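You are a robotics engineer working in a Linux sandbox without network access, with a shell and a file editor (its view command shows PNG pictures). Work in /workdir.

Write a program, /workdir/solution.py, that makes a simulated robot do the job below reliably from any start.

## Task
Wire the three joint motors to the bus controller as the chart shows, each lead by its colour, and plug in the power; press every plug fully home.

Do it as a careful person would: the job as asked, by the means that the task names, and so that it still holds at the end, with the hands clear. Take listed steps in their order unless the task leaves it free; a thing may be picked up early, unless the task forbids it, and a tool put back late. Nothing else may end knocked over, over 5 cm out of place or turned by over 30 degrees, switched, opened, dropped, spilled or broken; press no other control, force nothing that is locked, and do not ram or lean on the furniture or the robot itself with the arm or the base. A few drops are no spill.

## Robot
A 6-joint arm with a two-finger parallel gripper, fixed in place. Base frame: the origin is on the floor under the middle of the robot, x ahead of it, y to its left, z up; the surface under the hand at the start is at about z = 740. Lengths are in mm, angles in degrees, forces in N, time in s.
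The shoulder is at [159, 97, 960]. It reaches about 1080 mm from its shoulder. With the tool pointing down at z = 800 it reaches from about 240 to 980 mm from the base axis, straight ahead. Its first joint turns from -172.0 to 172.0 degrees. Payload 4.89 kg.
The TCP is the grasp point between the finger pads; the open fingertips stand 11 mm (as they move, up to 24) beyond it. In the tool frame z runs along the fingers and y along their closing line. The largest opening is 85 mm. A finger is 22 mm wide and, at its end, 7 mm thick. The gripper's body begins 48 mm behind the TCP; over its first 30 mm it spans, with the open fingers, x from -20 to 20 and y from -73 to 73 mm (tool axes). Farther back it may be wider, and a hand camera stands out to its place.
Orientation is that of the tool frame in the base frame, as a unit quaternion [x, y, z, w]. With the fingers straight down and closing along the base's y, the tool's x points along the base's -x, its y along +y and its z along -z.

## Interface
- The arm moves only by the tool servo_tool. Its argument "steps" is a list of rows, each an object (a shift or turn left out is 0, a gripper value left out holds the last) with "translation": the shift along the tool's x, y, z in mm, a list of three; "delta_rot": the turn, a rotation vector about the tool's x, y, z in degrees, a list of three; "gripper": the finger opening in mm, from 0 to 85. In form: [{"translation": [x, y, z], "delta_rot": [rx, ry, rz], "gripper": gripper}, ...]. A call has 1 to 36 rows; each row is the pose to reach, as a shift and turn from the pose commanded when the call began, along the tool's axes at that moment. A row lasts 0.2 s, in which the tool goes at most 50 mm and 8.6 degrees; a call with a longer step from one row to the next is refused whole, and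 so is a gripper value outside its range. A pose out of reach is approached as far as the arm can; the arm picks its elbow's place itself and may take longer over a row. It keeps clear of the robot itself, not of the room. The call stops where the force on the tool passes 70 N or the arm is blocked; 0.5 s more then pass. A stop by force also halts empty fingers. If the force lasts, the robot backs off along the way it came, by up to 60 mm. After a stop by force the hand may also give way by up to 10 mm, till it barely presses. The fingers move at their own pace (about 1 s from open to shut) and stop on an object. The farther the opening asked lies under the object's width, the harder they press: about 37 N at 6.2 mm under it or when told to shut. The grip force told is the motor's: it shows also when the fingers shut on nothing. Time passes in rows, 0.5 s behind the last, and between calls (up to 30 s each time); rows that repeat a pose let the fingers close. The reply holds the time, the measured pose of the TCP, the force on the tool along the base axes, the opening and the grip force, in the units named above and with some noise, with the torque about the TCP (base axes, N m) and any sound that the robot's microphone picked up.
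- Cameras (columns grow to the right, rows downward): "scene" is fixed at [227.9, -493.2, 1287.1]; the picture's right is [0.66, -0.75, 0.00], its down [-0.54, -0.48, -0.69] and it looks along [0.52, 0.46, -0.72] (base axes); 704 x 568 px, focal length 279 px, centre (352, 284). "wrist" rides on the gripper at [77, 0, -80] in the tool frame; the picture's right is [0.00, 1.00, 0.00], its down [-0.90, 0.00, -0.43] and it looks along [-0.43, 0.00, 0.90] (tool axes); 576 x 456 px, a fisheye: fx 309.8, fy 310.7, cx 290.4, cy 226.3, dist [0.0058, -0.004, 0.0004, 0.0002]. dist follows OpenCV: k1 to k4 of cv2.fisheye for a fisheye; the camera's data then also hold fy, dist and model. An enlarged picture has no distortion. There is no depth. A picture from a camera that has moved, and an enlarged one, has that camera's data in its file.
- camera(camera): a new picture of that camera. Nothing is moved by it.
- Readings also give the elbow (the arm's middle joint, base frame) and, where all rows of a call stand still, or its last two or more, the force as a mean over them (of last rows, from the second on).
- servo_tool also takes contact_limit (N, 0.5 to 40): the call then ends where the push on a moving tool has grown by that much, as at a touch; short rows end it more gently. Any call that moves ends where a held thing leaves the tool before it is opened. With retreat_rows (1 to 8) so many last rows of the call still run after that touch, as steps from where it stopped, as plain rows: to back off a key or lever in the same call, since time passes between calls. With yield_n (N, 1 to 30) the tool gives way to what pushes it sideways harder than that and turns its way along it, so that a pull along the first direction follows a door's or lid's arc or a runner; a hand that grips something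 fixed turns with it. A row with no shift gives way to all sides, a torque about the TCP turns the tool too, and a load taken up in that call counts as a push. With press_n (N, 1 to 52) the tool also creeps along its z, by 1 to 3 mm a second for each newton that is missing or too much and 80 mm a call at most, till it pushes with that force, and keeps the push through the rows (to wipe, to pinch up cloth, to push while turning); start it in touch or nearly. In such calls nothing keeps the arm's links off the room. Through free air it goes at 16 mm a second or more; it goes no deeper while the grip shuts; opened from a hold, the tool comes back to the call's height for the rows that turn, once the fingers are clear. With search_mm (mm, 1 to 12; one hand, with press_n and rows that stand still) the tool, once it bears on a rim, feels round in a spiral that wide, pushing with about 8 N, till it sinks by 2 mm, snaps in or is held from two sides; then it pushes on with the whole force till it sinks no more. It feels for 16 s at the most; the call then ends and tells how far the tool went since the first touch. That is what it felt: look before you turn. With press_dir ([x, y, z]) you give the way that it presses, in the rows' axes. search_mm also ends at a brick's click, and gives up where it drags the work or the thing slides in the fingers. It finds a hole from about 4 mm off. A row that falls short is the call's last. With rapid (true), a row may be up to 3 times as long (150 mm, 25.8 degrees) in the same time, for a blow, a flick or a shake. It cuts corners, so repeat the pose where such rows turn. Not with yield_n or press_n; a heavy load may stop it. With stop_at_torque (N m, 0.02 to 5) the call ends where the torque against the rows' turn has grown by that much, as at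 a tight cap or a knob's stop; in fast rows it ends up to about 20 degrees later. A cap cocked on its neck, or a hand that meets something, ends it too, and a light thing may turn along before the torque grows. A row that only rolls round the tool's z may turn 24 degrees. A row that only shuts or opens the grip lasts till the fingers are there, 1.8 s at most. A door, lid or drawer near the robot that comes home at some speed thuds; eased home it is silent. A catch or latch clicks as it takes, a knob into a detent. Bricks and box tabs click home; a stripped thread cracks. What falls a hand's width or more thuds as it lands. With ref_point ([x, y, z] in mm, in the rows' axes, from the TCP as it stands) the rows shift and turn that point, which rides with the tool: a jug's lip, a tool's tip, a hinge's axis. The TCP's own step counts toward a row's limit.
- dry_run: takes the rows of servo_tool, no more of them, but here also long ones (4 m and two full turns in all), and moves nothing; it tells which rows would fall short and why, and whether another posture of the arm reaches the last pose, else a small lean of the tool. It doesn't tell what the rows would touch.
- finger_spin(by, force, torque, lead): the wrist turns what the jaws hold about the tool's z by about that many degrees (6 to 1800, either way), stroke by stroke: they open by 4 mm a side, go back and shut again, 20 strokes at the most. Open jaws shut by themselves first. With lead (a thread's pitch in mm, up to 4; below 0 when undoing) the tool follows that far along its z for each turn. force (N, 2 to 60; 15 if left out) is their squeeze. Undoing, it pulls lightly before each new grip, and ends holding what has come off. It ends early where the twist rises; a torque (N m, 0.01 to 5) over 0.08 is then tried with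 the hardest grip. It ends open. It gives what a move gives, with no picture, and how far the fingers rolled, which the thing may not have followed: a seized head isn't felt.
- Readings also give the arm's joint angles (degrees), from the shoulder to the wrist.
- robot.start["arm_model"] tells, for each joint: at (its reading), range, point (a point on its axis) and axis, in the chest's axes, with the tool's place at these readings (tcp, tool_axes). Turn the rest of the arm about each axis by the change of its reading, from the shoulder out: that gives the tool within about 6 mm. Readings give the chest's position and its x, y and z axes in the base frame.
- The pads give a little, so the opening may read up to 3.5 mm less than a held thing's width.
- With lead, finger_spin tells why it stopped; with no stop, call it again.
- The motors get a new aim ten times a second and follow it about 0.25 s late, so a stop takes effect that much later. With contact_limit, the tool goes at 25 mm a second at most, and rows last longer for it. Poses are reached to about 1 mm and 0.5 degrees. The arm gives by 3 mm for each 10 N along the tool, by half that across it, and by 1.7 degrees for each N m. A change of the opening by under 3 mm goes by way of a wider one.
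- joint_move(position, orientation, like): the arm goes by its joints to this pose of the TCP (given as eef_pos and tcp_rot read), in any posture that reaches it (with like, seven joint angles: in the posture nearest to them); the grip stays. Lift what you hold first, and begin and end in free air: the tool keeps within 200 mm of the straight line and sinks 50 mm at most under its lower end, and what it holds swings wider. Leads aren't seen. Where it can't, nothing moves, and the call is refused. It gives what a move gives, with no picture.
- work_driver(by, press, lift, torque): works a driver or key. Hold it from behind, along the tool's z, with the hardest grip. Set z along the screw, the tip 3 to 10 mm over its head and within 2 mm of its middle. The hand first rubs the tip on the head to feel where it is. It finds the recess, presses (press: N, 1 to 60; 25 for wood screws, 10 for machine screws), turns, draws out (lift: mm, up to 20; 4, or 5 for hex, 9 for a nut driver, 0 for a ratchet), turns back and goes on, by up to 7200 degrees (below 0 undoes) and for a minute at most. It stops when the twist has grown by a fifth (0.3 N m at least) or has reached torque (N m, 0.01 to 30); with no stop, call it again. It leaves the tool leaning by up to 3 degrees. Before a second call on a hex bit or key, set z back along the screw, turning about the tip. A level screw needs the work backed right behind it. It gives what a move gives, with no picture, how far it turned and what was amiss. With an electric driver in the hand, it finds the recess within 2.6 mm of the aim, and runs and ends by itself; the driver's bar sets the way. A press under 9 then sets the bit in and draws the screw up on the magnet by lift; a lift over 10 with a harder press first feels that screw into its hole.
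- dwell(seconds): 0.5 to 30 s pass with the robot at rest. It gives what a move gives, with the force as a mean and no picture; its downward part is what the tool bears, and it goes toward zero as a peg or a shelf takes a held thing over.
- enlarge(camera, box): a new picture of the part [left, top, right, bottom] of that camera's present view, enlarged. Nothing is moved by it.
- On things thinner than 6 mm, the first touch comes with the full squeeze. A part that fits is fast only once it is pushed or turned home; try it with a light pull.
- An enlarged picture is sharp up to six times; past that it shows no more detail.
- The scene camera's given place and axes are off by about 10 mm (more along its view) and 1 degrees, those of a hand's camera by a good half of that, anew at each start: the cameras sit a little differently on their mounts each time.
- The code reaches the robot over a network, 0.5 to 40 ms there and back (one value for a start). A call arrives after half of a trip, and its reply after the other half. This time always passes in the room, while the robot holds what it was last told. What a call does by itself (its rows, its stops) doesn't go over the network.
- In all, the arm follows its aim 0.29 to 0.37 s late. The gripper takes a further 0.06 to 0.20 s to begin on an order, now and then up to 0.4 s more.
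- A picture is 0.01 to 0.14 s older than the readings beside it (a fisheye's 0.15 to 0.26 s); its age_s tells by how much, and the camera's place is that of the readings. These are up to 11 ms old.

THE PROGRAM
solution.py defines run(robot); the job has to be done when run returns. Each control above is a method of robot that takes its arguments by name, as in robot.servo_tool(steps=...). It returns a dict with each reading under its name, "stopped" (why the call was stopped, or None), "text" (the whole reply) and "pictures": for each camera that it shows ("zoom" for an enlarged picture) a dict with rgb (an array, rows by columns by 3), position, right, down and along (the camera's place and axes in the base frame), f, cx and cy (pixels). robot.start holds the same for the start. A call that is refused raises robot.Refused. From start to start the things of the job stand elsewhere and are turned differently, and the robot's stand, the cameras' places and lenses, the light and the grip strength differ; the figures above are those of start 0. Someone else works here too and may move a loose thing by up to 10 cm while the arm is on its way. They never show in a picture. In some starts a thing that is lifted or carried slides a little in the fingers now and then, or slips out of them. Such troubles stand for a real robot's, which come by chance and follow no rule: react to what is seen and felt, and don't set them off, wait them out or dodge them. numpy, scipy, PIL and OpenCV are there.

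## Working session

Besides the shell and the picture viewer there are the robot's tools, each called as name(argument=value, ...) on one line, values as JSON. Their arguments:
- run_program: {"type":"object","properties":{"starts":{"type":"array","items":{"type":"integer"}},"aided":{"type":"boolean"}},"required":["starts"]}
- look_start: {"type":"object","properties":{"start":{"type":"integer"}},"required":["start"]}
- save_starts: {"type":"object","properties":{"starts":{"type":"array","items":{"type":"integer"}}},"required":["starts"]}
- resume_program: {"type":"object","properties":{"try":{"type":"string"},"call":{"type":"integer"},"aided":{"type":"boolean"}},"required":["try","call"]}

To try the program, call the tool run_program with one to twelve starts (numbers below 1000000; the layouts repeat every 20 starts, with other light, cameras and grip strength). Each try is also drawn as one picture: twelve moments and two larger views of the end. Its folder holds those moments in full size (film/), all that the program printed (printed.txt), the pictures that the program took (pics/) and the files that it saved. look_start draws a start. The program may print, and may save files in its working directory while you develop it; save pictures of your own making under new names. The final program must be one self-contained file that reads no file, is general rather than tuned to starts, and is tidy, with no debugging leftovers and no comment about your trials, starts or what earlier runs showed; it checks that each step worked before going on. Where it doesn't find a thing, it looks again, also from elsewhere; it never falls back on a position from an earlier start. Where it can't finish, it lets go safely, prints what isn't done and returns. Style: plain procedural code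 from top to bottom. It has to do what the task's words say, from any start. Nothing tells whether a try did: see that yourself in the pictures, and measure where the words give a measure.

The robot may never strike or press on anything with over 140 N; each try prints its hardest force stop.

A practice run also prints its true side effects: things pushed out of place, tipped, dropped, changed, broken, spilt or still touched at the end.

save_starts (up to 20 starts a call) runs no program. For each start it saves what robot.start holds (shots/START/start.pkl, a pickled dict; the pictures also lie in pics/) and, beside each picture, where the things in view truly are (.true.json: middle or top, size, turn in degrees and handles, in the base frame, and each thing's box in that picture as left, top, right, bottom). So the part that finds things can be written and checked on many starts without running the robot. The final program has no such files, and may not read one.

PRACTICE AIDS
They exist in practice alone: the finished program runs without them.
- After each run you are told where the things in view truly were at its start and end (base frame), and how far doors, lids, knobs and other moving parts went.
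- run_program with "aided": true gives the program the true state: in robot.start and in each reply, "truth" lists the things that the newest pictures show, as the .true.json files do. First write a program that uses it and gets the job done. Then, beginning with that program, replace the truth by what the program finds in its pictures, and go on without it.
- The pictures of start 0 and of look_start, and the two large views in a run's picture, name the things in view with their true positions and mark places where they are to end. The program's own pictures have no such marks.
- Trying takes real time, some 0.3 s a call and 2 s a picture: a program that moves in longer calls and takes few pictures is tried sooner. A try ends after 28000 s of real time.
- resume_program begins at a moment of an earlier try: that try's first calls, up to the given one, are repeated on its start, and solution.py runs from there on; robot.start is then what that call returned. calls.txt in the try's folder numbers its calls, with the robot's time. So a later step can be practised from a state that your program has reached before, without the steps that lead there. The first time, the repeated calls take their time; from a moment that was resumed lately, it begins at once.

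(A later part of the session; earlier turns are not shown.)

```bash
cd /workdir; cat src/10_base.py src/20_survey.py
```

```text
"""Wire the joint motors to the bus controller as the chart shows, then plug in the power.

Lengths are in mm, angles in degrees, forces in N. The frame of a plug or a socket has
x along the way it goes in, y to the left and z up.
"""
from collections import Counter
from itertools import permutations
from types import SimpleNamespace

import cv2
import numpy as np
from scipy.ndimage import map_coordinates
from scipy.optimize import least_squares
from scipy.spatial.transform import Rotation

UP = np.array([0.0, 0.0, 1.0])
TABLE_GUESS = 740.0
BOX_HEIGHT = 57.0
SOCKET_HEIGHT = 42.0
SOCKET_COUNT = 8
BODY_LENGTH, BODY_WIDTH, BODY_HEIGHT, BODY_ROUND = 28.0, 15.0, 13.0, 1.3
BOOT = [4.2, 2.65, 11.0]
NOSE_LENGTH, BARREL_LENGTH = 13.0, 10.0
NOSE = [5.9, 3.8, 1.7]
BARREL = [2.5, 1.8, 1.2]
FINGER_WIDTH = 22.0
FINGER_REACH = 24.0
LEAD_COLOURS = ("orange", "yellow", "green")
PLAN_STEP = 2.0
CABLE_LENGTH = 262.0
CARRY_HEIGHT = 64.0
CLEAR_HEIGHT = 115.0


class GiveUp(Exception):
    """The job cannot go on."""


# ---------------------------------------------------------------- geometry

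def unit(v):
    return np.asarray(v, float) / np.linalg.norm(v)


def turn(vector_deg):
    return Rotation.from_rotvec(vector_deg, degrees=True).as_matrix()


def turn_of(matrix):
    return Rotation.from_matrix(matrix).as_rotvec(degrees=True)


def level_frame(heading):
    return turn([0, 0, heading])


def heading_of(v):
    return float(np.degrees(np.arctan2(v[1], v[0])))


def wrap(angle):
    return (angle + 180) % 360 - 180


def hand_frame(heading, pitch=0.0):
    """Fingers down and the camera behind them; a positive pitch swings the fingers ahead."""
    return level_frame(heading) @ turn([0, 180 - pitch, 0])


def project(cam, points):
    q = (np.asarray(points, float) - cam.p) @ cam.R
    r = np.hypot(q[..., 0], q[..., 1]) + 1e-9
    if cam.dist is None:
        scale = 1 / np.maximum(q[..., 2], 1e-3)
    else:
        angle = np.arctan2(r, q[..., 2])
        scale = angle * np.polyval([*cam.dist[::-1], 1], angle ** 2) / r
    return q[..., :2] * scale[..., None] * cam.f + cam.centre


def ray(cam, pixel):
    xy = (np.asarray(pixel, float) - cam.centre) / cam.f
    if cam.dist is None:
        return cam.R @ unit([*xy, 1])
    bent = angle = np.linalg.norm(xy) + 1e-9
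    for _ in range(4):
        angle = bent / np.polyval([*cam.dist[::-1], 1], angle ** 2)
    return cam.R @ [*(xy * np.sin(angle) / bent), np.cos(angle)]


def on_level(cam, pixel, z):
    d = ray(cam, pixel)
    return cam.p + d * (z - cam.p[2]) / min(d[2], -1e-3)


def plane_grid(middle, right, down, width, height, step):
    """Points of a flat patch, laid out as the pixels of a picture."""
    x = np.arange(-round(width / 2 / step), round(width / 2 / step) + 1) * step
    y = np.arange(-round(height / 2 / step), round(height / 2 / step) + 1) * step
    return middle + x[None, :, None] * right + y[:, None, None] * down


def resample(cam, image, grid):
    uv = np.vstack([project(cam, band).astype(np.float32) for band in np.array_split(grid, 8)])
    return cv2.remap(image, uv, None, cv2.INTER_LINEAR)


def disc(diameter):
    return cv2.getStructuringElement(cv2.MORPH_ELLIPSE, (int(diameter) | 1,) * 2)


def blobs(mask, least):
    """The connected parts of a mask that have at least so many pixels, largest first."""
    n, labels, stats, _ = cv2.connectedComponentsWithStats(mask.astype(np.uint8))
    order = sorted(range(1, n), key=lambda k: -stats[k, cv2.CC_STAT_AREA])
    return [labels == k for k in order if stats[k, cv2.CC_STAT_AREA] >= least]


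# ---------------------------------------------------------------- arm and hand camera

def begin(robot):
    job = SimpleNamespace(
        robot=robot, table=TABLE_GUESS, mount_error=np.zeros(6), grip_offset=0.0, roll_way=1, wiring={}, shades={},
        seated={}, pressed=set(), confirmed=set(), failed_grips=[], moved_aside=Counter(), unseen=Counter(),
        misses=Counter(), tows=Counter())
    note_reply(job, robot.start)
    job.aim_p, job.aim_R = job.p, job.R
    job.wrist = as_camera(robot.start["pictures"]["wrist"])
    job.mount_p, job.mount_R = job.R.T @ (job.wrist.p - job.p), job.R.T @ job.wrist.R
    return job


def note_reply(job, reply):
    job.reply = reply
    job.p = np.array(reply["eef_pos"], float)
    job.R = Rotation.from_quat(reply["tcp_rot"]).as_matrix()
    job.gap = reply["finger_gap"]
    job.force = np.array(reply.get("mean force", reply["wrist_force"]), float)


def aim_after_stop(job, poses):
    """After a touch the commanded pose stays on the way, level with the tool; else it is the tool's own."""
    way = poses[-1][0] - job.aim_p
    if "commanded pose now lies" in job.reply["text"] and np.linalg.norm(way) > 0.1:
        return job.aim_p + unit(way) * ((job.p - job.aim_p) @ unit(way)), poses[-1][1]
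    return job.p, job.R


def send(job, poses, gap=None, **options):
    """Run a list of base-frame poses as rows. Returns False if the arm was stopped or fell short."""
    for first in range(0, len(poses), 36):
        part = poses[first:first + 36]
        rows = [{"translation": (job.aim_R.T @ (p - job.aim_p)).tolist(),
                 "delta_rot": turn_of(job.aim_R.T @ R).tolist()} for p, R in part]
        if gap is not None:
            rows[0]["gripper"] = float(gap)
        note_reply(job, job.robot.servo_tool(steps=rows, **options))
        if job.reply["stopped"] or "out of reach" in job.reply["text"] or np.linalg.norm(job.p - part[-1][0]) > 15:
            job.aim_p, job.aim_R = aim_after_stop(job, part)
            return False
        job.aim_p, job.aim_R = part[-1]
    return True


def move(job, p, R=None, via=(), gap=None, pace=45.0, rest=0, **options):
    """Go to a pose in straight, eased legs; pace is the longest row, rest a number of still rows."""
    R = job.aim_R if R is None else R
    poses, p0, R0 = [], job.aim_p, job.aim_R
    for p1, R1 in [*via, (np.asarray(p, float), R)]:
        spin = turn_of(R0.T @ R1)
        n = int(np.ceil(1.5 * max(np.linalg.norm(p1 - p0) / pace, np.linalg.norm(spin) / 8.4, 0.1)))
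        for t in np.arange(1, n + 1) / n:
            t = t * t * (3 - 2 * t)
            poses.append((p0 + (p1 - p0) * t, R0 @ turn(spin * t)))
        p0, R0 = p1, R1
    return send(job, poses + poses[-1:] * rest, gap, **options)


def creep(job, p, R, steps):
    """Go the last bit in short steps, learning on the way how far the arm stands from its aim."""
    start = job.aim_p
    for k in range(1, steps + 1):
        if not move(job, start + (p - start) * k / steps, R, pace=4, contact_limit=6):
            return False
        job.aim_p = job.aim_p + 0.4 * (job.p - job.aim_p)
        job.aim_R = job.aim_R @ turn(0.4 * turn_of(job.aim_R.T @ job.R))
    return True


def set_fingers(job, gap):
    send(job, [(job.aim_p, job.aim_R)], gap)


def as_camera(picture):
    fisheye = picture.get("model") == "fisheye"
    return SimpleNamespace(
        rgb=np.ascontiguousarray(picture["rgb"]), p=np.array(picture["position"], float),
        R=np.column_stack([picture["right"], picture["down"], picture["along"]]),
        f=np.array([picture["f"], picture["fy"] if fisheye else picture["f"]]),
        centre=np.array([picture["cx"], picture["cy"]]) - 0.5,
        dist=np.array(picture["dist"]) if fisheye else None)


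def corrected(cam, error):
    return SimpleNamespace(**{**vars(cam), "p": cam.p + cam.R @ error[:3], "R": cam.R @ turn(error[3:])})


def hand_view(job, picture):
    cam = corrected(as_camera(picture), job.mount_error)
    cam.hand_p, cam.hand_R = job.p, job.R
    return cam


def look(job):
    return hand_view(job, job.robot.camera(camera="wrist")["pictures"]["wrist"])


def look_closely(job, point, radius):
    """An enlarged picture of what lies within the radius round a point."""
    wrist = SimpleNamespace(**{**vars(job.wrist), "p": job.p + job.R @ job.mount_p, "R": job.R @ job.mount_R})
    wrist = corrected(wrist, job.mount_error)
    half = radius * wrist.f[0] / np.linalg.norm(point - wrist.p)
    size = np.array(wrist.rgb.shape[1::-1])
    middle = np.clip(project(wrist, point), half, size - half)
    box = [int(v) for v in (*(middle - half), *(middle + half))]
    return hand_view(job, job.robot.enlarge(camera="wrist", box=box)["pictures"]["zoom"])


def camera_offset(job):
    return job.mount_p + job.mount_R @ job.mount_error[:3]


def place_camera(job, where, R, **options):
    move(job, where - R @ camera_offset(job), R, rest=3, **options)


# ---------------------------------------------------------------- the row of boxes and its sockets

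def blue_mask(rgb):
    """What is much bluer than the black gripper at the foot of the picture."""
    logs = np.log(cv2.GaussianBlur(rgb.astype(np.float32), (0, 0), 0.8) + 4)
    height, width = rgb.shape[:2]
    foot = logs[-height // 5:, width // 8:-width // 8].reshape(-1, 3)
    r, g, b = cv2.split(logs - np.median(foot[foot[:, 1] < np.percentile(foot[:, 1], 35)], axis=0))
    return cv2.morphologyEx(((b - r > 0.52) & (b - g > 0.28)).astype(np.uint8), cv2.MORPH_CLOSE, disc(7))


def spot_controller(job, cam):
    """Roughly where the blue box stands, or None."""
    for blob in blobs(blue_mask(cam.rgb), 25):
        pixel = np.argwhere(blob).mean(0)[::-1]
        where = on_level(cam, pixel, job.table + 0.7 * BOX_HEIGHT)
        area = blob.sum() * (np.linalg.norm(where - cam.p) / cam.f[0]) ** 2
        if 500 < area < 14000 and 250 < np.hypot(*where[:2]) < 1050:
            return where
    return None


def find_controller(job):
    where = spot_controller(job, job.wrist)
    home = job.aim_p
    for swing in (0, -35, 35, -70, 70, -105, 105):
        if where is not None:
            return where
        heading = float(np.clip(heading_of(home) + swing, -130, 130))
        move(job, level_frame(heading) @ [480, 0, job.table + 350], hand_frame(heading), gap=85, rest=2)
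        where = spot_controller(job, look(job))
    if where is None:
        raise GiveUp("the controller is not to be seen")
    return where


def measure_row(job, cam, near):
    """The middle of the controller's top and the heading of the row, from a view above it."""
    top = np.array([*near[:2], job.table + BOX_HEIGHT])
    grid = plane_grid(top, np.array([1, 0, 0]), np.array([0, 1, 0]), 220, 220, 0.5)
    parts = blobs(resample(cam, blue_mask(cam.rgb), grid), 4000)
    if not parts:
        return None
    top[:2], (width, depth), angle = cv2.minAreaRect(grid[parts[0]][:, :2].astype(np.float32))
    across = angle + 90 * (width > depth)
    return top, wrap(across + 180 * (abs(wrap(across - heading_of(top))) > 90))


def find_row(job):
    """Set the row's frame: its origin lies on the table under the middle of the controller's front."""
    where = find_controller(job)
    heading = heading_of(where)
    for back, height in ((50, 320), (20, 250)):
        ahead = level_frame(heading)[:, 0]
        place_camera(job, np.array([*where[:2], job.table + height]) - back * ahead, hand_frame(heading, -8), gap=85)
        found = measure_row(job, look(job), where)
        if found is None:
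            raise GiveUp("the controller cannot be measured")
        where, heading = found
    job.heading = heading
    job.ahead, job.left = level_frame(heading).T[:2]
    job.origin = np.array([*where[:2], job.table]) - 34 * job.ahead


def at(job, right, back, height):
    """The point so far to the right of the row's origin, in front of it and above the table."""
    return job.origin - right * job.left - back * job.ahead + height * UP


def rim_scores(cam, middle, left, width, height, is_round, step):
    """How much each point of an upright patch looks like the middle of a socket's bright rim."""
    x, y, _ = plane_grid(np.zeros(3), np.array([1, 0, 0]), np.array([0, 1, 0]), 20, 15, step).transpose(2, 0, 1)
    off = np.hypot(x, y) - 3.55 if is_round else np.maximum(abs(x) - 6.8, abs(y) - 4.9)
    rim = np.exp(-(off / 0.6) ** 2).astype(np.float32)
    grid = plane_grid(middle, -left, -UP, width + 20, height + 15, step)
    red = cv2.GaussianBlur(resample(cam, cam.rgb[..., 0].astype(np.float32), grid), (0, 0), 0.15 / step)
    ridges = np.sqrt(cv2.morphologyEx(red, cv2.MORPH_TOPHAT, disc(2.4 / step)) + 4)
    scores = cv2.matchTemplate(ridges, rim, cv2.TM_CCOEFF_NORMED)
    return scores, grid[rim.shape[0] // 2:, rim.shape[1] // 2:][:scores.shape[0], :scores.shape[1]]


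def match_rim(cam, guess, left, is_round, reach):
    """The pixel at the middle of the rim near the guess, or None."""
    sight = unit(guess - cam.p)
    scores, grid = max((rim_scores(cam, guess + depth * sight, left, 2 * reach, 2 * reach, is_round, 0.2)
                        for depth in ((-8, 0, 8) if reach > 5 else (0,))), key=lambda tried: tried[0].max())
    y, x = np.unravel_index(scores.argmax(), scores.shape)
    if scores[y, x] < 0.72 or not (0 < y < scores.shape[0] - 1 and 0 < x < scores.shape[1] - 1):
        return None
    dx, dy = (0.5 * (a - c) / (a - 2 * b + c) for a, b, c in (scores[y, x - 1:x + 2], scores[y - 1:y + 2, x]))
    return project(cam, grid[y, x] - 0.2 * (dx * left + dy * UP))


def first_sockets(job, views):
    """Rough places of the sockets from left to right: the round one, then the square ones."""
    def rims_on_plane(back):
        found = []
        for cam in views:
            middle = at(job, (job.origin - cam.p) @ job.left, back, SOCKET_HEIGHT)
            scores, grid = rim_scores(cam, middle, job.left, 190, 34, False, 0.25)
            peaks = (scores == cv2.dilate(scores, np.ones((61, 61), np.uint8))) & (scores > 0.66)
            found += zip(scores[peaks], grid[peaks])
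        return found

    best = max((rims_on_plane(back) for back in range(-16, 17, 4)), key=lambda found: sum(s - 0.6 for s, _ in found))
    hits = sorted((p for _, p in best), key=lambda p: -p @ job.left)
    breaks = np.flatnonzero(np.diff([-p @ job.left for p in hits]) > 14) + 1
    if len(breaks) != SOCKET_COUNT - 2:
        return None
    squares = [group.mean(0) for group in np.split(np.array(hits), breaks)]
    return np.array([squares[0] + 42 * job.left, *squares])


def adjust(job, views, points):
    """Fit the sockets' places and the error of the camera's mount to all views at once."""
    error = np.zeros(6)
    for reach in (14, 5, 2):
        seen = []
        for i, view in enumerate(views):
            cam = corrected(view, error)
            for k, point in enumerate(points):
                if np.linalg.norm(point - cam.p) < 260 and unit(point - cam.p) @ job.ahead > 0.4:
                    pixel = match_rim(cam, point, job.left, k == 0, reach)
                    if pixel is not None:
                        seen.append((i, k, pixel))

        def misfit(x):
            cams, spots = [corrected(view, x[:6]) for view in views], x[6:].reshape(-1, 3)
            misses = [(project(cams[i], spots[k]) - pixel) * 0.4 for i, k, pixel in seen]
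            skew = np.cross(spots[0::2] - spots[1::2], unit(spots[0] - spots[-1]))
            return np.concatenate([*misses, skew.ravel(), x[:3] / 60, x[3:6] / 6, (spots - points).ravel() / 100])

        fit = least_squares(misfit, np.r_[error, points.ravel()], loss="soft_l1", f_scale=0.15)
        error, points = fit.x[:6], fit.x[6:].reshape(-1, 3)
    sightings = np.bincount([k for _, k, _ in seen], minlength=len(points))
    if len(seen) < 26 or sightings.min() < 2 or np.median(abs(fit.fun[:2 * len(seen)])) > 0.15:
        return None
    return error, points


def survey_sockets(job):
    """Find the sockets and calibrate the hand camera on them."""
    # Each view: where it aims along the row, its swing, the hand's pitch, the camera's range and height.
    square_on = [(right, 0, 35, 125, 95) for right in (0, 115, 215, 315)]
    slanted = [(315, 35, 30, 120, 105), (260, -35, 5, 100, 150), (165, 0, -10, 80, 165),
               (60, 35, 5, 100, 150), (0, -35, 30, 120, 105)]
    for shift in (0, 20, -20):
        views = []
        for right, swing, pitch, distance, height in square_on + slanted:
            back = level_frame(job.heading + swing)[:, 0] * distance
            place_camera(job, at(job, right + shift, 0, height) - back, hand_frame(job.heading + swing, pitch))
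            views.append(look(job))
        keep("survey", views)
        points = first_sockets(job, views[:len(square_on)])
        found = None if points is None else adjust(job, views, points)
        if found is not None:
            break
    else:
        raise GiveUp("the sockets cannot be made out")
    job.mount_error, points = found
    job.table = points[:, 2].mean() - SOCKET_HEIGHT
    job.heading = heading_of(points[0] - points[-1]) - 90
    job.ahead, job.left = level_frame(job.heading).T[:2]
    job.origin = np.array([*points[:2, :2].mean(0), job.table])
    job.sockets = points
    cam = corrected(views[len(square_on) + 2], job.mount_error)
    bare = plane_grid(at(job, 165, 70, 0), -job.left, -job.ahead, 240, 100, 2)
    job.wood = np.median(resample(cam, cam.rgb, bare).reshape(-1, 3), axis=0)
```

```bash
cd /workdir; cat src/30_plugs.py src/35_chart.py src/40_loose.py
```

```text
# ---------------------------------------------------------------- seeing plugs

def ramp(x, low, high):
    return np.clip((x - low) / (high - low), 0, 1)


def paints(job, cam):
    """How surely each pixel shows each lead's colour or bare metal, judged against the table top."""
    if not hasattr(cam, "paint"):
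        rgb = cv2.GaussianBlur(cam.rgb.astype(np.float32), (0, 0), 0.6 if cam.dist is not None else 1.0)
        r, g, b = cv2.split(np.log((rgb + 6) / (job.wood + 6)).astype(np.float32))
        red, blue, light = r - g, b - g, (r + g + b) / 3
        plain = ramp(blue, -0.15, -0.03) * ramp(-blue, -0.7, -0.55)
        cam.paint = {
            "orange": ramp(red, 0.16, 0.3) * ramp(-blue, 0.02, 0.16) * ramp(r, -0.75, -0.45),
            "yellow": ramp(-blue - 1.3 * abs(red), 0.1, 0.28) * ramp(g, -0.75, -0.45),
            "green": ramp(-red - 0.3 * abs(blue), 0.12, 0.35) * ramp(-blue, -0.1, 0.05),
            "black": ramp(blue - red - 0.25 * light, 0.2, 0.42) * ramp(-light, 0.35, 0.6) * plain,
            "metal": ramp(blue - red, 0.1, 0.26) * ramp(light, -0.95, -0.65) * plain}
    return cam.paint


def ring(x, radius):
    angles = np.arange(16) * np.pi / 8
    return np.column_stack([np.full(16, x), radius * np.cos(angles), radius * np.sin(angles)])


def block(low, high):
    return np.array([[x, y, z] for x in (low[0], high[0]) for y in (low[1], high[1]) for z in (low[2], high[2])], float)


def nose_length(colour):
    return BARREL_LENGTH if colour == "black" else NOSE_LENGTH


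def plug_parts(colour):
    """Corner points of the plug's convex parts, about the middle of its body."""
    half = np.array([BODY_LENGTH, BODY_WIDTH, BODY_HEIGHT]) / 2
    outward = np.array([unit(v) for v in np.ndindex(2, 2, 2) if any(v)])
    body = (block(-np.ones(3), np.ones(3))[:, None] * (half - BODY_ROUND + BODY_ROUND * outward)).reshape(-1, 3)
    boot = np.vstack([ring(-half[0], BOOT[0]), ring(-half[0] - BOOT[2], BOOT[1])])
    tip = half[0] + nose_length(colour)
    if colour == "black":
        nose = np.vstack([ring(half[0], BARREL[0]), ring(tip - BARREL[1], BARREL[0]), ring(tip, BARREL[2])])
    else:
        w, h, c = NOSE
        nose = np.vstack([block([half[0], -w, -h], [tip - c, w, h]), block([tip, c - w, c - h], [tip, w - c, h - c])])
    return body, boot, nose


def inside(hull, pixels, margin):
    return np.array([cv2.pointPolygonTest(hull, (float(u), float(v)), True) > -margin for u, v in pixels], bool)


def outline(cam, plug):
    """Points on the plug's outline (in its own frame), their normals in the picture, and which are metal."""
    parts = plug_parts(plug.colour)
    pixels = [project(cam, plug.p + part @ plug.R.T).astype(np.float32) for part in parts]
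    orders = [cv2.convexHull(uv, returnPoints=False)[:, 0] for uv in pixels]
    per_mm = cam.f[0] / np.linalg.norm(plug.p - cam.p)
    points, normals, metal = [], [], []
    for k, hidden_by in enumerate((1, 0, 0)):
        corner, uv = parts[k][orders[k]], pixels[k][orders[k]]
        corner, uv = np.vstack([corner, corner[:1]]), np.vstack([uv, uv[:1]])
        sides = np.diff(uv, axis=0)
        run = np.r_[0, np.cumsum(np.linalg.norm(sides, axis=1))]
        spots = np.arange(0.5 * per_mm, run[-1], 0.9 * per_mm)
        side = np.searchsorted(run, spots, side="right") - 1
        local = np.column_stack([np.interp(spots, run, corner[:, axis]) for axis in range(3)])
        normal = sides[side][:, ::-1] * [1, -1] / np.diff(run)[side, None]
        keep = ~inside(pixels[hidden_by][orders[hidden_by]], project(cam, plug.p + local @ plug.R.T), 0.8 * per_mm)
        if k == 1:
            keep &= local[:, 0] > local[:, 0].min() + 1.5
        points.append(local[keep]), normals.append(normal[keep]), metal.append(np.full(keep.sum(), k == 2))
    return np.vstack(points), np.vstack(normals), np.concatenate(metal), per_mm


def find_edges(job, cam, plug, reach):
    """For each outline point, the nearest edge of the right paint along its normal."""
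    points, normals, metal, per_mm = outline(cam, plug)
    if plug.held:
        clear = between_fingers(job, cam, plug.p + points @ plug.R.T, abs(points[:, 1]) > BODY_WIDTH / 2 - 1.2)
        points, normals, metal = points[clear], normals[clear], metal[clear]
    start = project(cam, plug.p + points @ plug.R.T)
    step, lag = 0.1, 6
    offsets = np.arange(-round(reach / step) - lag, round(reach / step) + lag + 1) * step
    uv = (start[:, None] + normals[:, None] * offsets[None, :, None] * per_mm).astype(np.float32)

    def along(image):
        return cv2.remap(image, uv[..., 0], uv[..., 1], cv2.INTER_LINEAR, borderMode=cv2.BORDER_REPLICATE)

    paint = paints(job, cam)
    own = np.where(metal[:, None], along(paint["metal"]), along(paint[plug.colour]))
    drop = np.maximum(own[:, :-2 * lag] - own[:, 2 * lag:], 0)
    colours = along(np.sqrt(cam.rgb.astype(np.float32)))
    sharp = np.linalg.norm(colours[:, lag + 2:2 - lag] - colours[:, lag - 2:-2 - lag], axis=2)
    score = sharp * drop * (1 - 0.3 * (offsets[lag:-lag] / reach) ** 2)
    best = score.argmax(1)
    near = abs(np.arange(score.shape[1]) - best[:, None]) <= 3
    weight = near * (sharp * ramp(drop, 0, 0.3)) ** 3 + 1e-9
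    offset = (weight * offsets[lag:-lag]).sum(1) / weight.sum(1)
    rows = np.arange(len(best))
    sure = ramp(drop[rows, best], 0.2, 0.6) * ramp(sharp[rows, best], 0.4, 1.2)
    return SimpleNamespace(points=points, normals=normals, metal=metal, per_mm=per_mm, offset=offset, sure=sure,
                           pixels=start + normals * offset[:, None] * per_mm)


def between_fingers(job, cam, points, on_flank):
    """Which points the camera sees past the shut fingers and out of the pads' shadow."""
    eye, spots = (cam.p - job.p) @ job.R, (points - job.p) @ job.R
    share = np.clip((FINGER_WIDTH / 2 - spots[:, 0]) / (eye[0] - spots[:, 0]), 0, 1)
    crossing = spots + share[:, None] * (eye - spots)
    return (spots[:, 0] > FINGER_WIDTH / 2 + 1) | (abs(crossing[:, 1] - job.grip_offset) < job.gap / 2 - 0.2) & ~on_flank


def shifted(plug, change):
    return SimpleNamespace(**{**vars(plug), "p": plug.p + plug.R @ change[:3], "R": plug.R @ turn(change[3:])})


def fit_plug(job, views, guess, spread, reaches=(4, 2.5, 1.2, 0.7, 0.7)):
    """Fit the plug's outline to the views; spread says how far each coordinate may stray from the guess."""
    change = np.zeros(6)
    for reach in reaches:
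        edges = [find_edges(job, cam, shifted(guess, change), reach) for cam in views]

        def misfit(x):
            plug = shifted(guess, x)
            misses = [((project(cam, plug.p + e.points @ plug.R.T) - e.pixels) * e.normals).sum(1) / e.per_mm * e.sure
                      for cam, e in zip(views, edges)]
            misses = np.concatenate(misses) / (0.2 * reach)
            return np.r_[0.2 * reach * np.sign(misses) * np.sqrt(np.log1p(misses ** 2)), x / spread]

        change = least_squares(misfit, change, max_nfev=15).x
    plug = shifted(guess, change)
    edges = [find_edges(job, cam, plug, 0.7) for cam in views]
    plug.support = float(np.concatenate([(e.sure * (abs(e.offset) < 0.4))[~e.metal] for e in edges]).mean())
    plug.edges = edges
    return plug


# ---------------------------------------------------------------- the chart

def box_mean(image, dx, dy, width, height):
    """At each pixel, the mean over a box whose middle lies dx, dy from it."""
    return np.roll(cv2.blur(image, (width, height)), (-dy, -dx), (0, 1))


def wire_ends(ink, dark):
    """The two pixels where a wire of this ink most surely leaves a black square downward."""
    beside = np.maximum(box_mean(ink, -13, 16, 3, 11), box_mean(ink, 13, 16, 3, 11))
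    score = box_mean(ink, 0, 12, 3, 21) * box_mean(dark * (1 - ink), 0, -5, 11, 5) * (1 - beside)
    ends = []
    for _ in range(2):
        _, best, _, (u, v) = cv2.minMaxLoc(score)
        if best > 0.25:
            ends.append((u, v))
        score[:, max(u - 25, 0):u + 25] = 0
    return ends


def wiring_in(job, cam):
    """Which two sockets each lead joins. The diagram's squares are the supply, then the sockets in their order."""
    sight = unit(at(job, 165, -300, 150) - cam.p)
    grid = plane_grid(cam.p + 400 * sight, -job.left, np.cross(job.left, sight), 900, 480, 0.6)
    rgb = resample(cam, cam.rgb, grid).astype(np.float32) + 4
    paper = cv2.dilate(cv2.blur(rgb, (5, 5)), np.ones((41, 41), np.uint8))
    r, g, b = cv2.split(np.log(rgb / paper))
    dark = ramp(-(r + g + b) / 3, 0.5, 0.95)
    inks = {"orange": ramp(r - g, 0.2, 0.36) * ramp(r, -0.9, -0.6),
            "yellow": ramp(g - b - 1.5 * abs(r - g), 0.05, 0.25) * ramp(g, -0.9, -0.6),
            "green": ramp(g - r, 0.12, 0.3)}
    ends = {colour: wire_ends(ink, dark) for colour, ink in inks.items()}
    points = np.array([end for pair in ends.values() for end in pair], float)
    if len(points) < 6:
        return None
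    x = np.arange(dark.shape[1])
    line = np.polyfit(*points.T, 1)
    on_line = map_coordinates(cv2.blur(dark + sum(inks.values()), (3, 3)), [np.polyval(line, x) - 5, x], order=1) > 0.5
    squares = np.sort([x[run[0]].mean() for run in blobs(on_line[None], 9) if run.sum() < 45])
    before = int(np.sum(squares < points[:, 0].min() - 12))
    if before < 2 or abs(np.polyval(line, points[:, 0]) - points[:, 1]).max() > 5:
        return None
    squares = squares[before - 2:]
    wiring = {colour: sorted(int(abs(squares - u).argmin()) - 1 for u, _ in pair) for colour, pair in ends.items()}
    used = {socket for pair in wiring.values() for socket in pair}
    in_squares = all(abs(squares - u).min() < 8 for u in points[:, 0])
    return wiring if in_squares and len(used) == 6 and max(used) < SOCKET_COUNT else None


def read_chart(job):
    """The wiring, as soon as two views of the chart agree on it."""
    readings = []
    for right, back, height in ((130, 70, 260), (200, 70, 260), (260, 110, 280), (70, 110, 280), (165, 150, 320),
                                (165, 30, 230)):
        place_camera(job, at(job, right, back, height), hand_frame(job.heading, 56))
        wiring = wiring_in(job, look(job))
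        dbg("chart", wiring)
        if wiring is not None and wiring in readings:
            return wiring
        readings.append(wiring)
    raise GiveUp("the chart cannot be read")

# ---------------------------------------------------------------- finding loose plugs

def plug_at(colour, p, R, held=False):
    return SimpleNamespace(colour=colour, p=np.asarray(p, float), R=R, held=held)


def home_pose(job, colour, socket):
    return plug_at(colour, job.sockets[socket] - BODY_LENGTH / 2 * job.ahead, level_frame(job.heading))


def in_row(job, points):
    """Points as (to the right, in front, above the table) of the row's origin."""
    return (np.asarray(points) - job.origin) @ np.column_stack([-job.left, -job.ahead, UP])


def free_sockets(job, colour):
    return [socket for socket in job.wiring[colour] if socket not in job.seated]


def wired(job):
    return [colour for colour in LEAD_COLOURS if not free_sockets(job, colour)]


def seated_solids(job):
    plugs = [home_pose(job, colour, socket) for socket, colour in job.seated.items()]
    return [plug.p + block([-20, -9.5, -8], [15, 9.5, 8.5]) @ plug.R.T for plug in plugs]


def open_view(job, cam, name, solids=()):
    """1 where the picture can show a lead's paint: not on the open fingers or the solids, nor, if dull, on the boxes."""
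    solids = [*solids, *(cam.hand_p + block([-14, side * 40, -30], [14, side * 75, 14]) @ cam.hand_R.T for side in (1, -1))]
    if name in ("black", "metal"):
        solids += [np.array([at(job, *corner) for corner in block([right, -110, 0], [right + 20, 1, BOX_HEIGHT + 2])])
                   for right in range(-160, 380, 20)]
    mask = np.ones(cam.rgb.shape[:2], np.float32)
    for solid in solids:
        if ((solid - cam.p) @ cam.R[:, 2]).min() > 5:
            cv2.fillConvexPoly(mask, cv2.convexHull(project(cam, solid).clip(-9000, 9000).round().astype(np.int32)), 0)
    return mask


def plug_scores(own, metal):
    """For each point of a plan view, how well a plug fits there, and its best direction."""
    own = own * (cv2.dilate(cv2.erode(own, disc(32 / PLAN_STEP)), disc(50 / PLAN_STEP)) < 0.5)
    x, y = np.meshgrid(*[np.arange(-32, 33, PLAN_STEP, np.float32)] * 2)
    best, direction = np.full(own.shape, -9.0, np.float32), np.zeros(own.shape)
    for angle in range(0, 360, 15):
        c, s = np.cos(np.radians(angle)), np.sin(np.radians(angle))
        ahead, aside = x * c + y * s, abs(y * c - x * s)

        def zone(first, last, inner, outer):
            area = (ahead >= first) & (ahead <= last) & (aside >= inner) & (aside <= outer)
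            return (area / area.sum()).astype(np.float32)

        painted = (0.8 * zone(-13, 13, 0, 6.5) + 0.2 * zone(-30, -16, 0, 2) - 0.35 * zone(-13, 13, 11, 14)
                   - 0.3 * zone(18, 26, 0, 5) - 0.2 * zone(-28, -18, 6, 9))
        score = cv2.filter2D(own, -1, painted) + cv2.filter2D(metal, -1, 0.15 * zone(17, 24, 0, 4))
        direction[score > best] = angle
        best = np.maximum(best, score)
    return best, direction


def lies_over(top, under):
    """Whether the top mask cuts the other in two, as a cable does that crosses over another."""
    parts = blobs(under, 30)[:4]
    bridge, met = cv2.dilate(top.astype(np.uint8), disc(5)), 0
    for part in parts:
        grown = part.astype(np.uint8)
        for _ in range(6):
            grown = cv2.dilate(grown, disc(5)) & bridge
        met = met + grown
    return np.max(met) > 1


def look_over(job, needed):
    """Find the loose plugs of each colour, from left to right; map what lies on the table and which lead over which."""
    grid = plane_grid(at(job, 200, 120, 8), -job.left, -job.ahead, 760, 268, PLAN_STEP)
    job.plan = SimpleNamespace(grid=grid, paint={colour: np.zeros(grid.shape[:2]) for colour in job.wiring},
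                               over={colour: set() for colour in job.wiring})
    sightings = {colour: [] for colour in job.wiring}
    dbg("look", cams := [])
    stations = [(290, 170, 290, -6), (70, 170, 290, -6), (-30, 200, 230, 0), (180, 230, 200, 10), (430, 170, 260, -6)]
    for count, (right, back, height, pitch) in enumerate(stations):
        place_camera(job, at(job, right, back, height), hand_frame(job.heading, pitch), gap=85)
        cam = look(job)
        plan = {name: resample(cam, layer * open_view(job, cam, name, seated_solids(job)), grid)
                for name, layer in paints(job, cam).items()}
        dbg("look", cams.append(cam))
        fine = plane_grid(at(job, right, 150, 8), -job.left, -job.ahead, 340, 230, 1.0)
        masks = {colour: resample(cam, paints(job, cam)[colour], fine) > 0.35 for colour in job.wiring}
        for colour in LEAD_COLOURS:
            job.plan.over[colour] |= {top for top in masks if top != colour and lies_over(masks[top], masks[colour])}
        loose = {}
        for colour in job.wiring:
            job.plan.paint[colour] = np.maximum(job.plan.paint[colour], plan[colour])
            if free_sockets(job, colour):
                scores, direction = plug_scores(plan[colour], plan["metal"])
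                peaks = (scores == cv2.dilate(scores, disc(25 / PLAN_STEP))) & (scores > 0.4)
                for p, angle, score in zip(grid[peaks], direction[peaks], scores[peaks]):
                    plug = plug_at(colour, p - 1.5 * UP, level_frame(job.heading - 90 - angle))
                    plug.score, plug.sight = score - np.linalg.norm((p - cam.p)[:2]) / 1500, unit(p - cam.p)
                    sightings[colour].append(plug)
            plugs = sorted(sightings[colour], key=lambda plug: -plug.score)
            plugs = [a for k, a in enumerate(plugs) if all(np.linalg.norm(a.p - b.p) > 16 for b in plugs[:k])]
            loose[colour] = sorted(plugs[:len(free_sockets(job, colour))], key=lambda plug: -plug.p @ job.left)
        if count and all(sum(plug.score > 0.6 for plug in loose[c]) == len(free_sockets(job, c)) for c in needed):
            break
    dbg("over", {c: [(*in_row(job, q.p)[:2].round().astype(int).tolist(), round(wrap(heading_of(q.R[:, 0]) - job.heading)), round(float(q.score), 2)) for q in v] for c, v in loose.items() if v})
    keep("over", cams, loose)
    dbg("under", {c: v for c, v in job.plan.over.items() if v})
    return loose


def close_views(job, point, radius):
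    views = []
    for back, left, height in ((85, 85, 172), (0, 0, 195), (85, -85, 172)):
        place_camera(job, point - back * job.ahead + left * job.left + height * UP, hand_frame(job.heading), gap=85)
        views.append(look_closely(job, point, radius))
    return views


def best_fit(job, views, starts):
    """The best of the fits from several starting poses; None if the plug is not there."""
    best = None
    for start in starts:
        plug = fit_plug(job, views, start, np.array([15, 15, 10, 50, 30, 60]), (6, 4, 2.5, 1.2, 0.7))
        if best is None or plug.support > best.support:
            best = plug
        if best.support > (0.6 if plug.colour == "black" else 0.85):
            break
    return best if best.support > 0.35 else None


def inspect(job, guess):
    """A loose plug's pose (it may lie raised, tilted or on its side) and the clutter round it."""
    views = close_views(job, guess.p - 15 * guess.R[:, 0], 78)
    starts = [plug_at(guess.colour, guess.p + guess.sight * rise / guess.sight[2],
                      guess.R @ turn([0, pitch, 0]) @ turn([roll, 0, 0]))
              for rise, pitch in ((0, 0), (8, 20), (8, -20), (16, 50), (28, 0), (28, 40)) for roll in (0, 90, 45, -45)]
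    plug = best_fit(job, views, starts)
    keep("inspect", views, guess, plug)
    return plug, clutter(job, views, guess.p - 15 * guess.R[:, 0])


def clutter(job, views, around):
    """For each paint, the points of a plan grid where the views agree on it, raised to its height there."""
    plan = plane_grid(np.array([*around[:2], job.table]), -job.left, -job.ahead, 150, 150, PLAN_STEP)
    heights = np.arange(-9, 64, 1.5)
    space = (plan + heights[:, None, None, None] * UP).reshape(-1, plan.shape[1], 3)
    maps = [project(cam, space).astype(np.float32) for cam in views]
    found = {}
    for name in (*job.wiring, "metal"):
        seen, possible = [], 1.0
        for cam, uv in zip(views, maps):
            blur, known = 0.7 * cam.f[0] / np.linalg.norm(around - cam.p), open_view(job, cam, name)
            paint = cv2.GaussianBlur(paints(job, cam)[name], (0, 0), blur) * known
            hidden = np.maximum(1 - known, 0.5 * np.minimum(sum(paints(job, cam)[c] for c in job.wiring), 1))
            seen.append(cv2.remap(paint, uv, None, cv2.INTER_LINEAR))
            possible = np.minimum(possible, cv2.remap(np.maximum(paint, hidden), uv, None, cv2.INTER_LINEAR, borderValue=1))
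        filled = np.minimum(possible, np.median(seen, axis=0)).reshape(len(heights), *plan.shape[:2])
        height = np.tensordot(heights, filled ** 4, 1) / ((filled ** 4).sum(0) + 1e-9)
        there = (filled.max(0) > 0.4) & (height > -3)
        found[name] = plan[there] + np.maximum(height[there], 2)[:, None] * UP
    return found
```

```bash
cd /workdir; cat src/45_grips.py src/50_work.py
```

```text
# ---------------------------------------------------------------- choosing a grip

def is_flat(plug):
    return abs(plug.R[2, 2]) >= abs(plug.R[2, 1])


def hindrance(points, grip):
    """How many of the points lie where the fingers and their links come down, or would be caught between them."""
    x, y, z = ((points - grip.tips) @ level_frame(grip.heading)).T
    out = abs(y) - grip.gap / 2
    in_finger = (abs(x) < FINGER_WIDTH / 2 + 1) & (out < 15)
    underside = np.where(in_finger, np.interp(out, [8, 15], [0, 8]), np.interp(out, [14, 28, 32, 55], [37, 43, 50, 85]))
    return float((ramp(z + 2 - underside, 0, 3) * (abs(x) < np.where(out < 5, 21, 16))).sum())


def grip_cost(job, points, grip):
    """Cables in the way count little, the boxes and the seated plugs much; so does a grip that failed before."""
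    hard = [at(job, right, back, BOX_HEIGHT) for right in range(-160, 380, 4) for back in (2, -10)]
    for socket in job.seated:
        hard += [job.sockets[socket] + side * job.left - back * job.ahead + 6 * UP
                 for side in (-8, 0, 8) for back in range(0, 36, 4)]
    repeats = sum(np.linalg.norm(grip.tips - tips) < 6 for tips in job.failed_grips)
    return hindrance(points, grip) + 30 * hindrance(np.array(hard), grip) + 8 * repeats


def without_plug(found, plug):
    """The clutter that is not the plug itself."""
    rest = []
    for name, points in found.items():
        x, y, _ = ((points - plug.p) @ level_frame(heading_of(plug.R[:, 0]))).T
        own = (x > -28) & (x < 31) & (abs(y) < (11 if name == plug.colour else 9.5))
        rest.append(points[~own] if name in (plug.colour, "metal") else points)
    return np.vstack(rest)


def pinned(found, plug):
    """Whether another lead lies over the plug or over its cable close behind it."""
    own = found[plug.colour]
    own = own[np.linalg.norm(own - plug.p, axis=1) < 65]
    others = np.vstack([points for name, points in found.items() if name not in (plug.colour, "metal")])
    apart = others[:, None] - own[None]
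    over = (np.linalg.norm(apart[..., :2], axis=2) < 3) & (apart[..., 2] > 2.5)
    return over.any(1).sum() >= 3


def new_grip(job, tips, way, gap, trail=0.0):
    """A grip on the plug, or on its cable a trail behind it. One that points off the row is taken backward."""
    off = wrap(heading_of(way) - job.heading)
    backward = abs(off) > 125
    return SimpleNamespace(tips=tips, gap=gap, trail=trail, heading=job.heading + wrap(off + 180 * backward),
                           swing=-100 * np.sign(off) * backward)


def body_grip(job, plug, found):
    """The best grip across the plug's body."""
    points, frame, grips = without_plug(found, plug), level_frame(heading_of(plug.R[:, 0])), []
    for along in (-2, 1, -5, -8, -11):
        for gap, aside in ((23, 0), (20, 0), (23, 1.5), (23, -1.5)):
            for rise in (0, 3):
                tips = plug.p + along * plug.R[:, 0] + aside * frame[:, 1]
                tips[2] = max(tips[2] - 4, job.table + 2.5) + rise
                grip = new_grip(job, tips, plug.R[:, 0], gap)
                awkward = 0.15 * abs(along + 2) + 0.3 * (23 - gap) + 0.5 * abs(aside) + 0.5 * rise
                grip.cost = grip_cost(job, points, grip) + awkward + 100 * (abs(plug.R[2, 0]) > 0.6)
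                grips.append(grip)
    return min(grips, key=lambda grip: grip.cost)


def cable_grip(job, plug, found):
    """The best grip on the cable a little way behind the plug, or None."""
    own, others = found[plug.colour], np.vstack([points for name, points in found.items() if name != plug.colour])
    reached = np.linalg.norm(own - plug.p, axis=1) < 20
    linked = np.linalg.norm(own[:, None] - own[None], axis=2) < 12
    for _ in range(12):
        reached = linked[reached].any(0)
    grips = []
    for point in own[reached][::2]:
        near = own[np.linalg.norm(own - point, axis=1) < 10]
        distance = np.linalg.norm(point - plug.p)
        if not 27 < distance < 95 or len(near) < 10:
            continue
        _, spread, axes = np.linalg.svd((near - near.mean(0))[:, :2], full_matrices=False)
        if spread[1] > 0.5 * spread[0]:
            continue
        for depth, risk in ((12, 0), (6, 6)):
            tips = near.mean(0) - depth * UP
            tips[2] = max(tips[2], job.table + 0.7)
            grip = new_grip(job, tips, axes[0] * np.sign(axes[0] @ (plug.p - point)[:2]), 14, distance)
            beside = own[abs((own - tips) @ level_frame(grip.heading)[:, 1]) > 4]
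            grip.cost = grip_cost(job, np.vstack([others, beside]), grip) + abs(distance - 45) / 15 + risk
            grip.cost += hindrance(others, grip)
            grips.append(grip)
    return min(grips, key=lambda grip: grip.cost, default=None)


# ---------------------------------------------------------------- choosing a place

def loop_of(job, colour):
    """Roughly where a lead will hang, seen from above, once both its ends are in."""
    first, last = job.sockets[job.wiring[colour], :2]
    t = np.linspace(0, 1, 40)[:, None]
    for reach in range(20, 260, 5):
        bow = first + (last - first) * t * t * (3 - 2 * t) - (39 + 3 * reach * t * (1 - t)) * job.ahead[:2]
        if np.linalg.norm(np.diff(bow, axis=0), axis=1).sum() > CABLE_LENGTH:
            break
    return np.vstack([np.linspace(first, bow[0], 5), bow, np.linspace(bow[-1], last, 5)])


def shade(job, colours):
    """A plan picture of how much too near these leads will hang for the fingers. Near the row they need more room."""
    for colour in set(colours) - set(job.shades):
        job.shades[colour] = np.full(job.plan.grid.shape[:2], -99.0)
        for point in loop_of(job, colour):
            need = np.interp((job.origin[:2] - point) @ job.ahead[:2], [30, 70], [36, 21])
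            job.shades[colour] = np.maximum(job.shades[colour], need - np.linalg.norm(job.plan.grid[..., :2] - point, axis=2))
    return np.max([np.full(job.plan.grid.shape[:2], -99.0)] + [job.shades[colour] for colour in colours], axis=0)


def on_plan(job, image, points):
    """What a plan picture holds at these points."""
    right, back, _ = np.moveaxis(in_row(job, points) - in_row(job, job.plan.grid[0, 0]), -1, 0)
    return map_coordinates(image.astype(np.float32), [back / PLAN_STEP, right / PLAN_STEP], order=0)


def passes(job, start, goal, point):
    """Whether a plug that is carried from the start to the goal goes sideways past the point."""
    return ((start - point) @ job.left) * ((goal - point) @ job.left) < 0


def blocks(job, colour, points, before):
    """Whether a lead under this one would be wound round it on the way to its sockets, with this one's plug there."""
    under = [k for other in before if colour in job.plan.over[other] for k in free_sockets(job, other)]
    return sum(passes(job, job.plan.ends[k], job.sockets[k], points) for k in under) > 0


def in_the_way(job, plug, before):
    """Whether a loose plug would come to lie under these leads or hinder their wiring."""
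    covered = on_plan(job, shade(job, before), plug.p + np.outer([10, -3, -16], plug.R[:, 0])).max() > 0
    return covered or blocks(job, plug.colour, plug.p, before)


def free_spot(job, plug, before=(), trail=25.0):
    """The nearest roomy place for a plug that points at the row, clear of the leads wired before it, and its cost."""
    grid = job.plan.grid
    right, back, _ = np.moveaxis(in_row(job, grid), -1, 0)
    distance = np.linalg.norm(grid - plug.p, axis=2)
    taken = sum((paint > 0.4) & ((name != plug.colour) | (distance > 60)) for name, paint in job.plan.paint.items())
    room = cv2.distanceTransform((taken == 0).astype(np.uint8), cv2.DIST_L2, 5) * PLAN_STEP
    cost = distance + np.maximum(back - in_row(job, plug.p)[1], 0) + 300 * blocks(job, plug.colour, grid, before)
    for top in job.plan.over[plug.colour]:
        cost += 300 * sum(passes(job, plug.p, grid, job.plan.ends[k]) for k in job.wiring[top])
    cost += 3 * np.maximum(35 * job.tows[plug.colour] - distance, 0)
    for behind, wanted in ((-16, 14), (0, 26), (22, 12), (max(trail, 45), 5)):
        cost += 10 * np.maximum(wanted - np.roll(room, -round(behind / PLAN_STEP), 0), 0)
    for behind in (-10, 16):
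        cost += 8 * np.maximum(np.roll(shade(job, [*wired(job), *before]), -round(behind / PLAN_STEP), 0) + 9, 0)
    if plug.other is not None:
        cost += np.interp(plug.side * (right - in_row(job, plug.other.p)[0]), [-200, 35, 75], [2500, 50, 0])
        span = np.linalg.norm(grid - trail * job.ahead - plug.other.p + 25 * plug.other.R[:, 0], axis=2)
        cost += 20 * np.maximum(span + trail - CABLE_LENGTH + 20, 0)
    cost += 1e4 * ((back < 55) | (back + trail > 220) | (right < -75) | (right > (60 if plug.colour == "black" else 470)))
    spot = grid[np.unravel_index(cost.argmin(), cost.shape)]
    return np.array([*spot[:2], job.table + BODY_HEIGHT / 2]), cost.min()

# ---------------------------------------------------------------- picking up and putting down

def take(job, grip):
    """Come down to a grip and shut the fingers. Returns False if something was in the way."""
    R = hand_frame(grip.heading)
    p = grip.tips + FINGER_REACH * UP - job.grip_offset * R[:, 1]
    clear = np.array([*p[:2], job.table + CARRY_HEIGHT + FINGER_REACH])
    if not (move(job, clear, R, gap=grip.gap, rest=2) and move(job, p + 24 * UP, pace=20, contact_limit=5)
            and creep(job, p + 14 * UP, R, 2)):
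        return False
    move(job, p, R, pace=5, contact_limit=4)
    dbg("down", (job.p - p) @ level_frame(grip.heading))
    if job.p[2] > p[2] + 3:
        return False
    if job.p[2] < p[2] - 0.8 or job.reply["stopped"]:
        move(job, job.aim_p + 0.8 * UP)
    set_fingers(job, 0)
    return True


def take_plug(job, plug, grip):
    """Grip the plug's body. Returns its pose in the hand's frame, or None."""
    if not take(job, grip) or not BODY_HEIGHT - 1.5 < job.gap < BODY_WIDTH + 1.3:
        return None
    on_side = job.gap < (BODY_HEIGHT + BODY_WIDTH) / 2
    p = (plug.p - job.p) @ job.R
    p[1] = job.grip_offset
    axis = plug.R[:, 0] @ job.R
    R = turn([0, np.degrees(np.arctan2(-axis[2], axis[0])), 0]) @ turn([90 * on_side, 0, 0])
    return plug_at(plug.colour, p, R, held=True)


def holding(job):
    return 10 < job.gap < 18


def let_go(job):
    """Open a little, so as to spare the neighbours, and rise clear; give way to a cable that hangs on a finger."""
    if job.reply["finger_force"] > 3:
        set_fingers(job, max(job.gap + 7.5, 14))
    for _ in range(8):
        top = np.array([*job.aim_p[:2], max(job.aim_p[2], job.table + CLEAR_HEIGHT + FINGER_REACH)])
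        if move(job, top, pace=15, rest=3, contact_limit=4) and np.linalg.norm(job.force) < 2.5:
            return
        dbg("hooked", job.force)
        move(job, job.aim_p + 14 * unit(job.force * [1, 1, 0.3] + 0.01), pace=8, contact_limit=4)


def hand_pose_for(hold, p, R):
    """Where the hand must be to put the held plug at this pose."""
    hand = R @ hold.R.T
    return p - hand @ hold.p, hand


def carry(job, p, R, height=CARRY_HEIGHT):
    """Lift the fingertips to the height, cross over and come down to the pose. False if the lead snags or slips."""
    level = max(job.table + height - 4 + FINGER_REACH, p[2])
    start = job.aim_p - max(38 - in_row(job, job.aim_p)[1], 0) * job.ahead
    for goal, frame in (([*start[:2], level], job.aim_R), ([*p[:2], level], R), (p, R)):
        if not move(job, goal, frame, pace=12, contact_limit=6):
            return False
    return True


def lower_and_let_go(job):
    """Let go where the hand is, but first bring what it holds down as far as it goes easily."""
    if job.reply["finger_force"] > 3 and job.gap > 1.5:
        move(job, np.array([*job.aim_p[:2], job.table + FINGER_REACH + 6]), pace=5, contact_limit=3)
    let_go(job)


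def put_down(job, hold, spot, swing=0):
    """Lay the held plug at the spot with the hand swung from the row; one that lay on its side is tipped over."""
    dbg("put at", in_row(job, spot), swing)
    pitch = 0 if swing else np.degrees(np.arcsin(hold.R[2, 0]))
    R = hand_frame(job.heading + swing, float(np.clip(pitch, -20, 20)))
    p = spot - R @ hold.p
    p[2] = max(p[2] + 0.5 + 27 * abs((R @ hold.R)[2, 0]), job.table + 3 + FINGER_REACH)
    if not is_flat(hold):
        job.roll_way = -job.roll_way
        roll = turn(50 * job.roll_way * R[:, 0])
        p, R = spot + 10 * UP + roll @ (p - spot), roll @ R
    if carry(job, p, R, CARRY_HEIGHT if job.seated else 35):
        let_go(job)
    else:
        lower_and_let_go(job)


def tow(job, plug, grip, before):
    """Draw a plug that cannot be gripped out into the open by its cable."""
    if not take(job, grip) or not 1.5 < job.gap < 9.5:
        job.failed_grips.append(grip.tips)
        let_go(job)
        return
    spot, _ = free_spot(job, plug, before, grip.trail)
    dbg("tow to", in_row(job, spot))
    p = spot - grip.trail * job.ahead + (FINGER_REACH - 2) * UP
    R = hand_frame(job.heading + grip.swing)
    if carry(job, p + 35 * (job.ahead + UP), R, 60) and move(job, p, R, pace=8, contact_limit=5):
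        let_go(job)
    else:
        job.failed_grips.append(grip.tips)
        lower_and_let_go(job)


# ---------------------------------------------------------------- plugging in

def see_hold(job, hold):
    """How the plug sits in the fingers now; None if it is not made out."""
    guess = plug_at(hold.colour, job.p + job.R @ hold.p, job.R @ hold.R, held=True)
    cam = look_closely(job, guess.p, 34)
    plug = None
    for ahead, up, pitch in ((0, 0, 0), (0, -4, 0), (-4, 0, 0), (4, 0, 0), (0, -2, 15), (0, -2, -15), (0, -8, 0), (-8, 0, 0)):
        start = shifted(guess, np.array([ahead, 0, up, 0, pitch, 0]))
        fit = fit_plug(job, [cam], start, np.array([4, 3, 3, 1, 8, 2]), (2, 1.2, 0.7, 0.7))
        if plug is None or fit.support > plug.support + 0.1:
            plug = fit
        if plug.support > 0.85:
            break
    dbg("hold", (plug.p - guess.p) @ guess.R, turn_of(guess.R.T @ plug.R), plug.support)
    keep("hold", cam, guess, plug, job.p, job.R, job.gap)
    if plug.support < 0.45:
        return None
    # One view tells depth and tilt poorly, so a small change in them counts only in part.
    change = np.r_[(plug.p - guess.p) @ guess.R, turn_of(guess.R.T @ plug.R)]
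    if abs(change[2]) < 2 and abs(change[4]) < 5:
        plug = shifted(guess, change * [0.4, 1, 0.4, 0, 0.4, 0.4])
    seen = plug_at(hold.colour, (plug.p - job.p) @ job.R, job.R.T @ plug.R, held=True)
    job.grip_offset += 0.5 * (seen.p[1] - job.grip_offset)
    return seen


def press_home(job, p, socket):
    """Push on till the plug bottoms, then ease off. True if it snapped in or the hand got to p."""
    snapped, push = "snap" in job.reply["text"], 0
    for _ in range(24):
        if not move(job, job.aim_p + (1.5 if push < 9 else 1.0) * job.ahead, pace=2, rest=2) or not holding(job):
            return False
        snapped |= "snap" in job.reply["text"]
        push, beyond = -job.force @ job.ahead, (job.p - p) @ job.ahead
        if push > (15 if snapped or beyond < -7 else 19) or beyond > 6:
            break
    dbg("pressed", snapped, (job.p - p) @ level_frame(job.heading))
    move(job, job.aim_p + job.ahead * ((job.p - job.aim_p) @ job.ahead), pace=3)
    if snapped:
        job.pressed.add(socket)
    return snapped or beyond > -0.5


def insert(job, hold, socket):
    """Carry the held plug to its socket and press it home. Returns whether that worked."""
    home = home_pose(job, hold.colour, socket)
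    nose = nose_length(hold.colour)
    # The black plug is checked farther out, where it shows against the table instead of the dark box.
    stand_off = (nose + (48 if hold.colour == "black" else 14)) * job.ahead
    if not carry(job, *hand_pose_for(hold, home.p - stand_off, home.R)):
        return False
    for aside, up in ((0, 0), (0, 1.8), (0, -1.8), (1.5, 0), (-1.5, 0)):
        hold = see_hold(job, hold) if holding(job) else None
        if hold is None:
            return False
        p, R = hand_pose_for(hold, home.p + aside * job.left + up * UP, home.R)
        if not (move(job, p - (nose + 14) * job.ahead, R, pace=5, contact_limit=6)
                and creep(job, p - (nose + 3) * job.ahead, R, 4)):
            return False
        move(job, p - 2 * job.ahead, R, pace=1.8, contact_limit=9)
        dbg("pushed", (job.p - p) @ home.R, job.force @ home.R)
        if holding(job) and (p - job.p) @ job.ahead < nose - 1 and press_home(job, p, socket):
            return True
        move(job, p - stand_off, R, pace=5)
    return False


def in_socket(job, plug, socket):
    """Whether the plug's nose is in the socket at all."""
    off = plug.p + (BODY_LENGTH / 2 + nose_length(plug.colour)) * plug.R[:, 0] - job.sockets[socket]
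    return off @ job.ahead > -1 and np.linalg.norm(np.cross(off, job.ahead)) < 5


def is_home(job, plug, socket):
    short = (home_pose(job, plug.colour, socket).p - plug.p) @ job.ahead
    return short < 0.6 and np.linalg.norm(np.cross(plug.R[:, 0], job.ahead)) < 0.045


def check_socket(job, colour, socket):
    """Look at the plug in a socket. Returns its pose, or None, and the views."""
    home = home_pose(job, colour, socket)
    starts = [shifted(home, np.array([-out, 0, -droop / 3, 0, -droop, 0])) for out, droop in ((0, 0), (6, 0), (6, 15))]
    views = close_views(job, home.p - 10 * job.ahead, 55)
    plug = best_fit(job, views, starts)
    keep("socket", views, home, plug)
    dbg("socket", socket, *(() if plug is None else ((plug.p - home.p) @ home.R, turn_of(home.R.T @ plug.R), plug.support)))
    return plug if plug is not None and in_socket(job, plug, socket) else None, views


def make_sure(job, colour, socket):
    """Look whether the socket holds its plug; press that again unless it snapped in and is seen to be fully home."""
    job.seated.pop(socket, None)
    job.confirmed.discard(socket)
    home = home_pose(job, colour, socket)
    for presses_left in (3, 2, 1, 0):
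        plug, views = check_socket(job, colour, socket)
        if plug is None:
            job.pressed.discard(socket)
            return
        if is_home(job, plug, socket) and (socket in job.pressed or not presses_left):
            job.confirmed.add(socket)
        if socket in job.confirmed or not presses_left:
            break
        hold = take_plug(job, plug, body_grip(job, plug, clutter(job, views, home.p)))
        if hold is not None:
            p, R = hand_pose_for(hold, home.p, home.R)
            move(job, p + job.ahead * ((job.p - p) @ job.ahead), R, pace=2)
            if press_home(job, p, socket):
                job.pressed.add(socket)
        let_go(job)
    job.seated[socket] = colour
```

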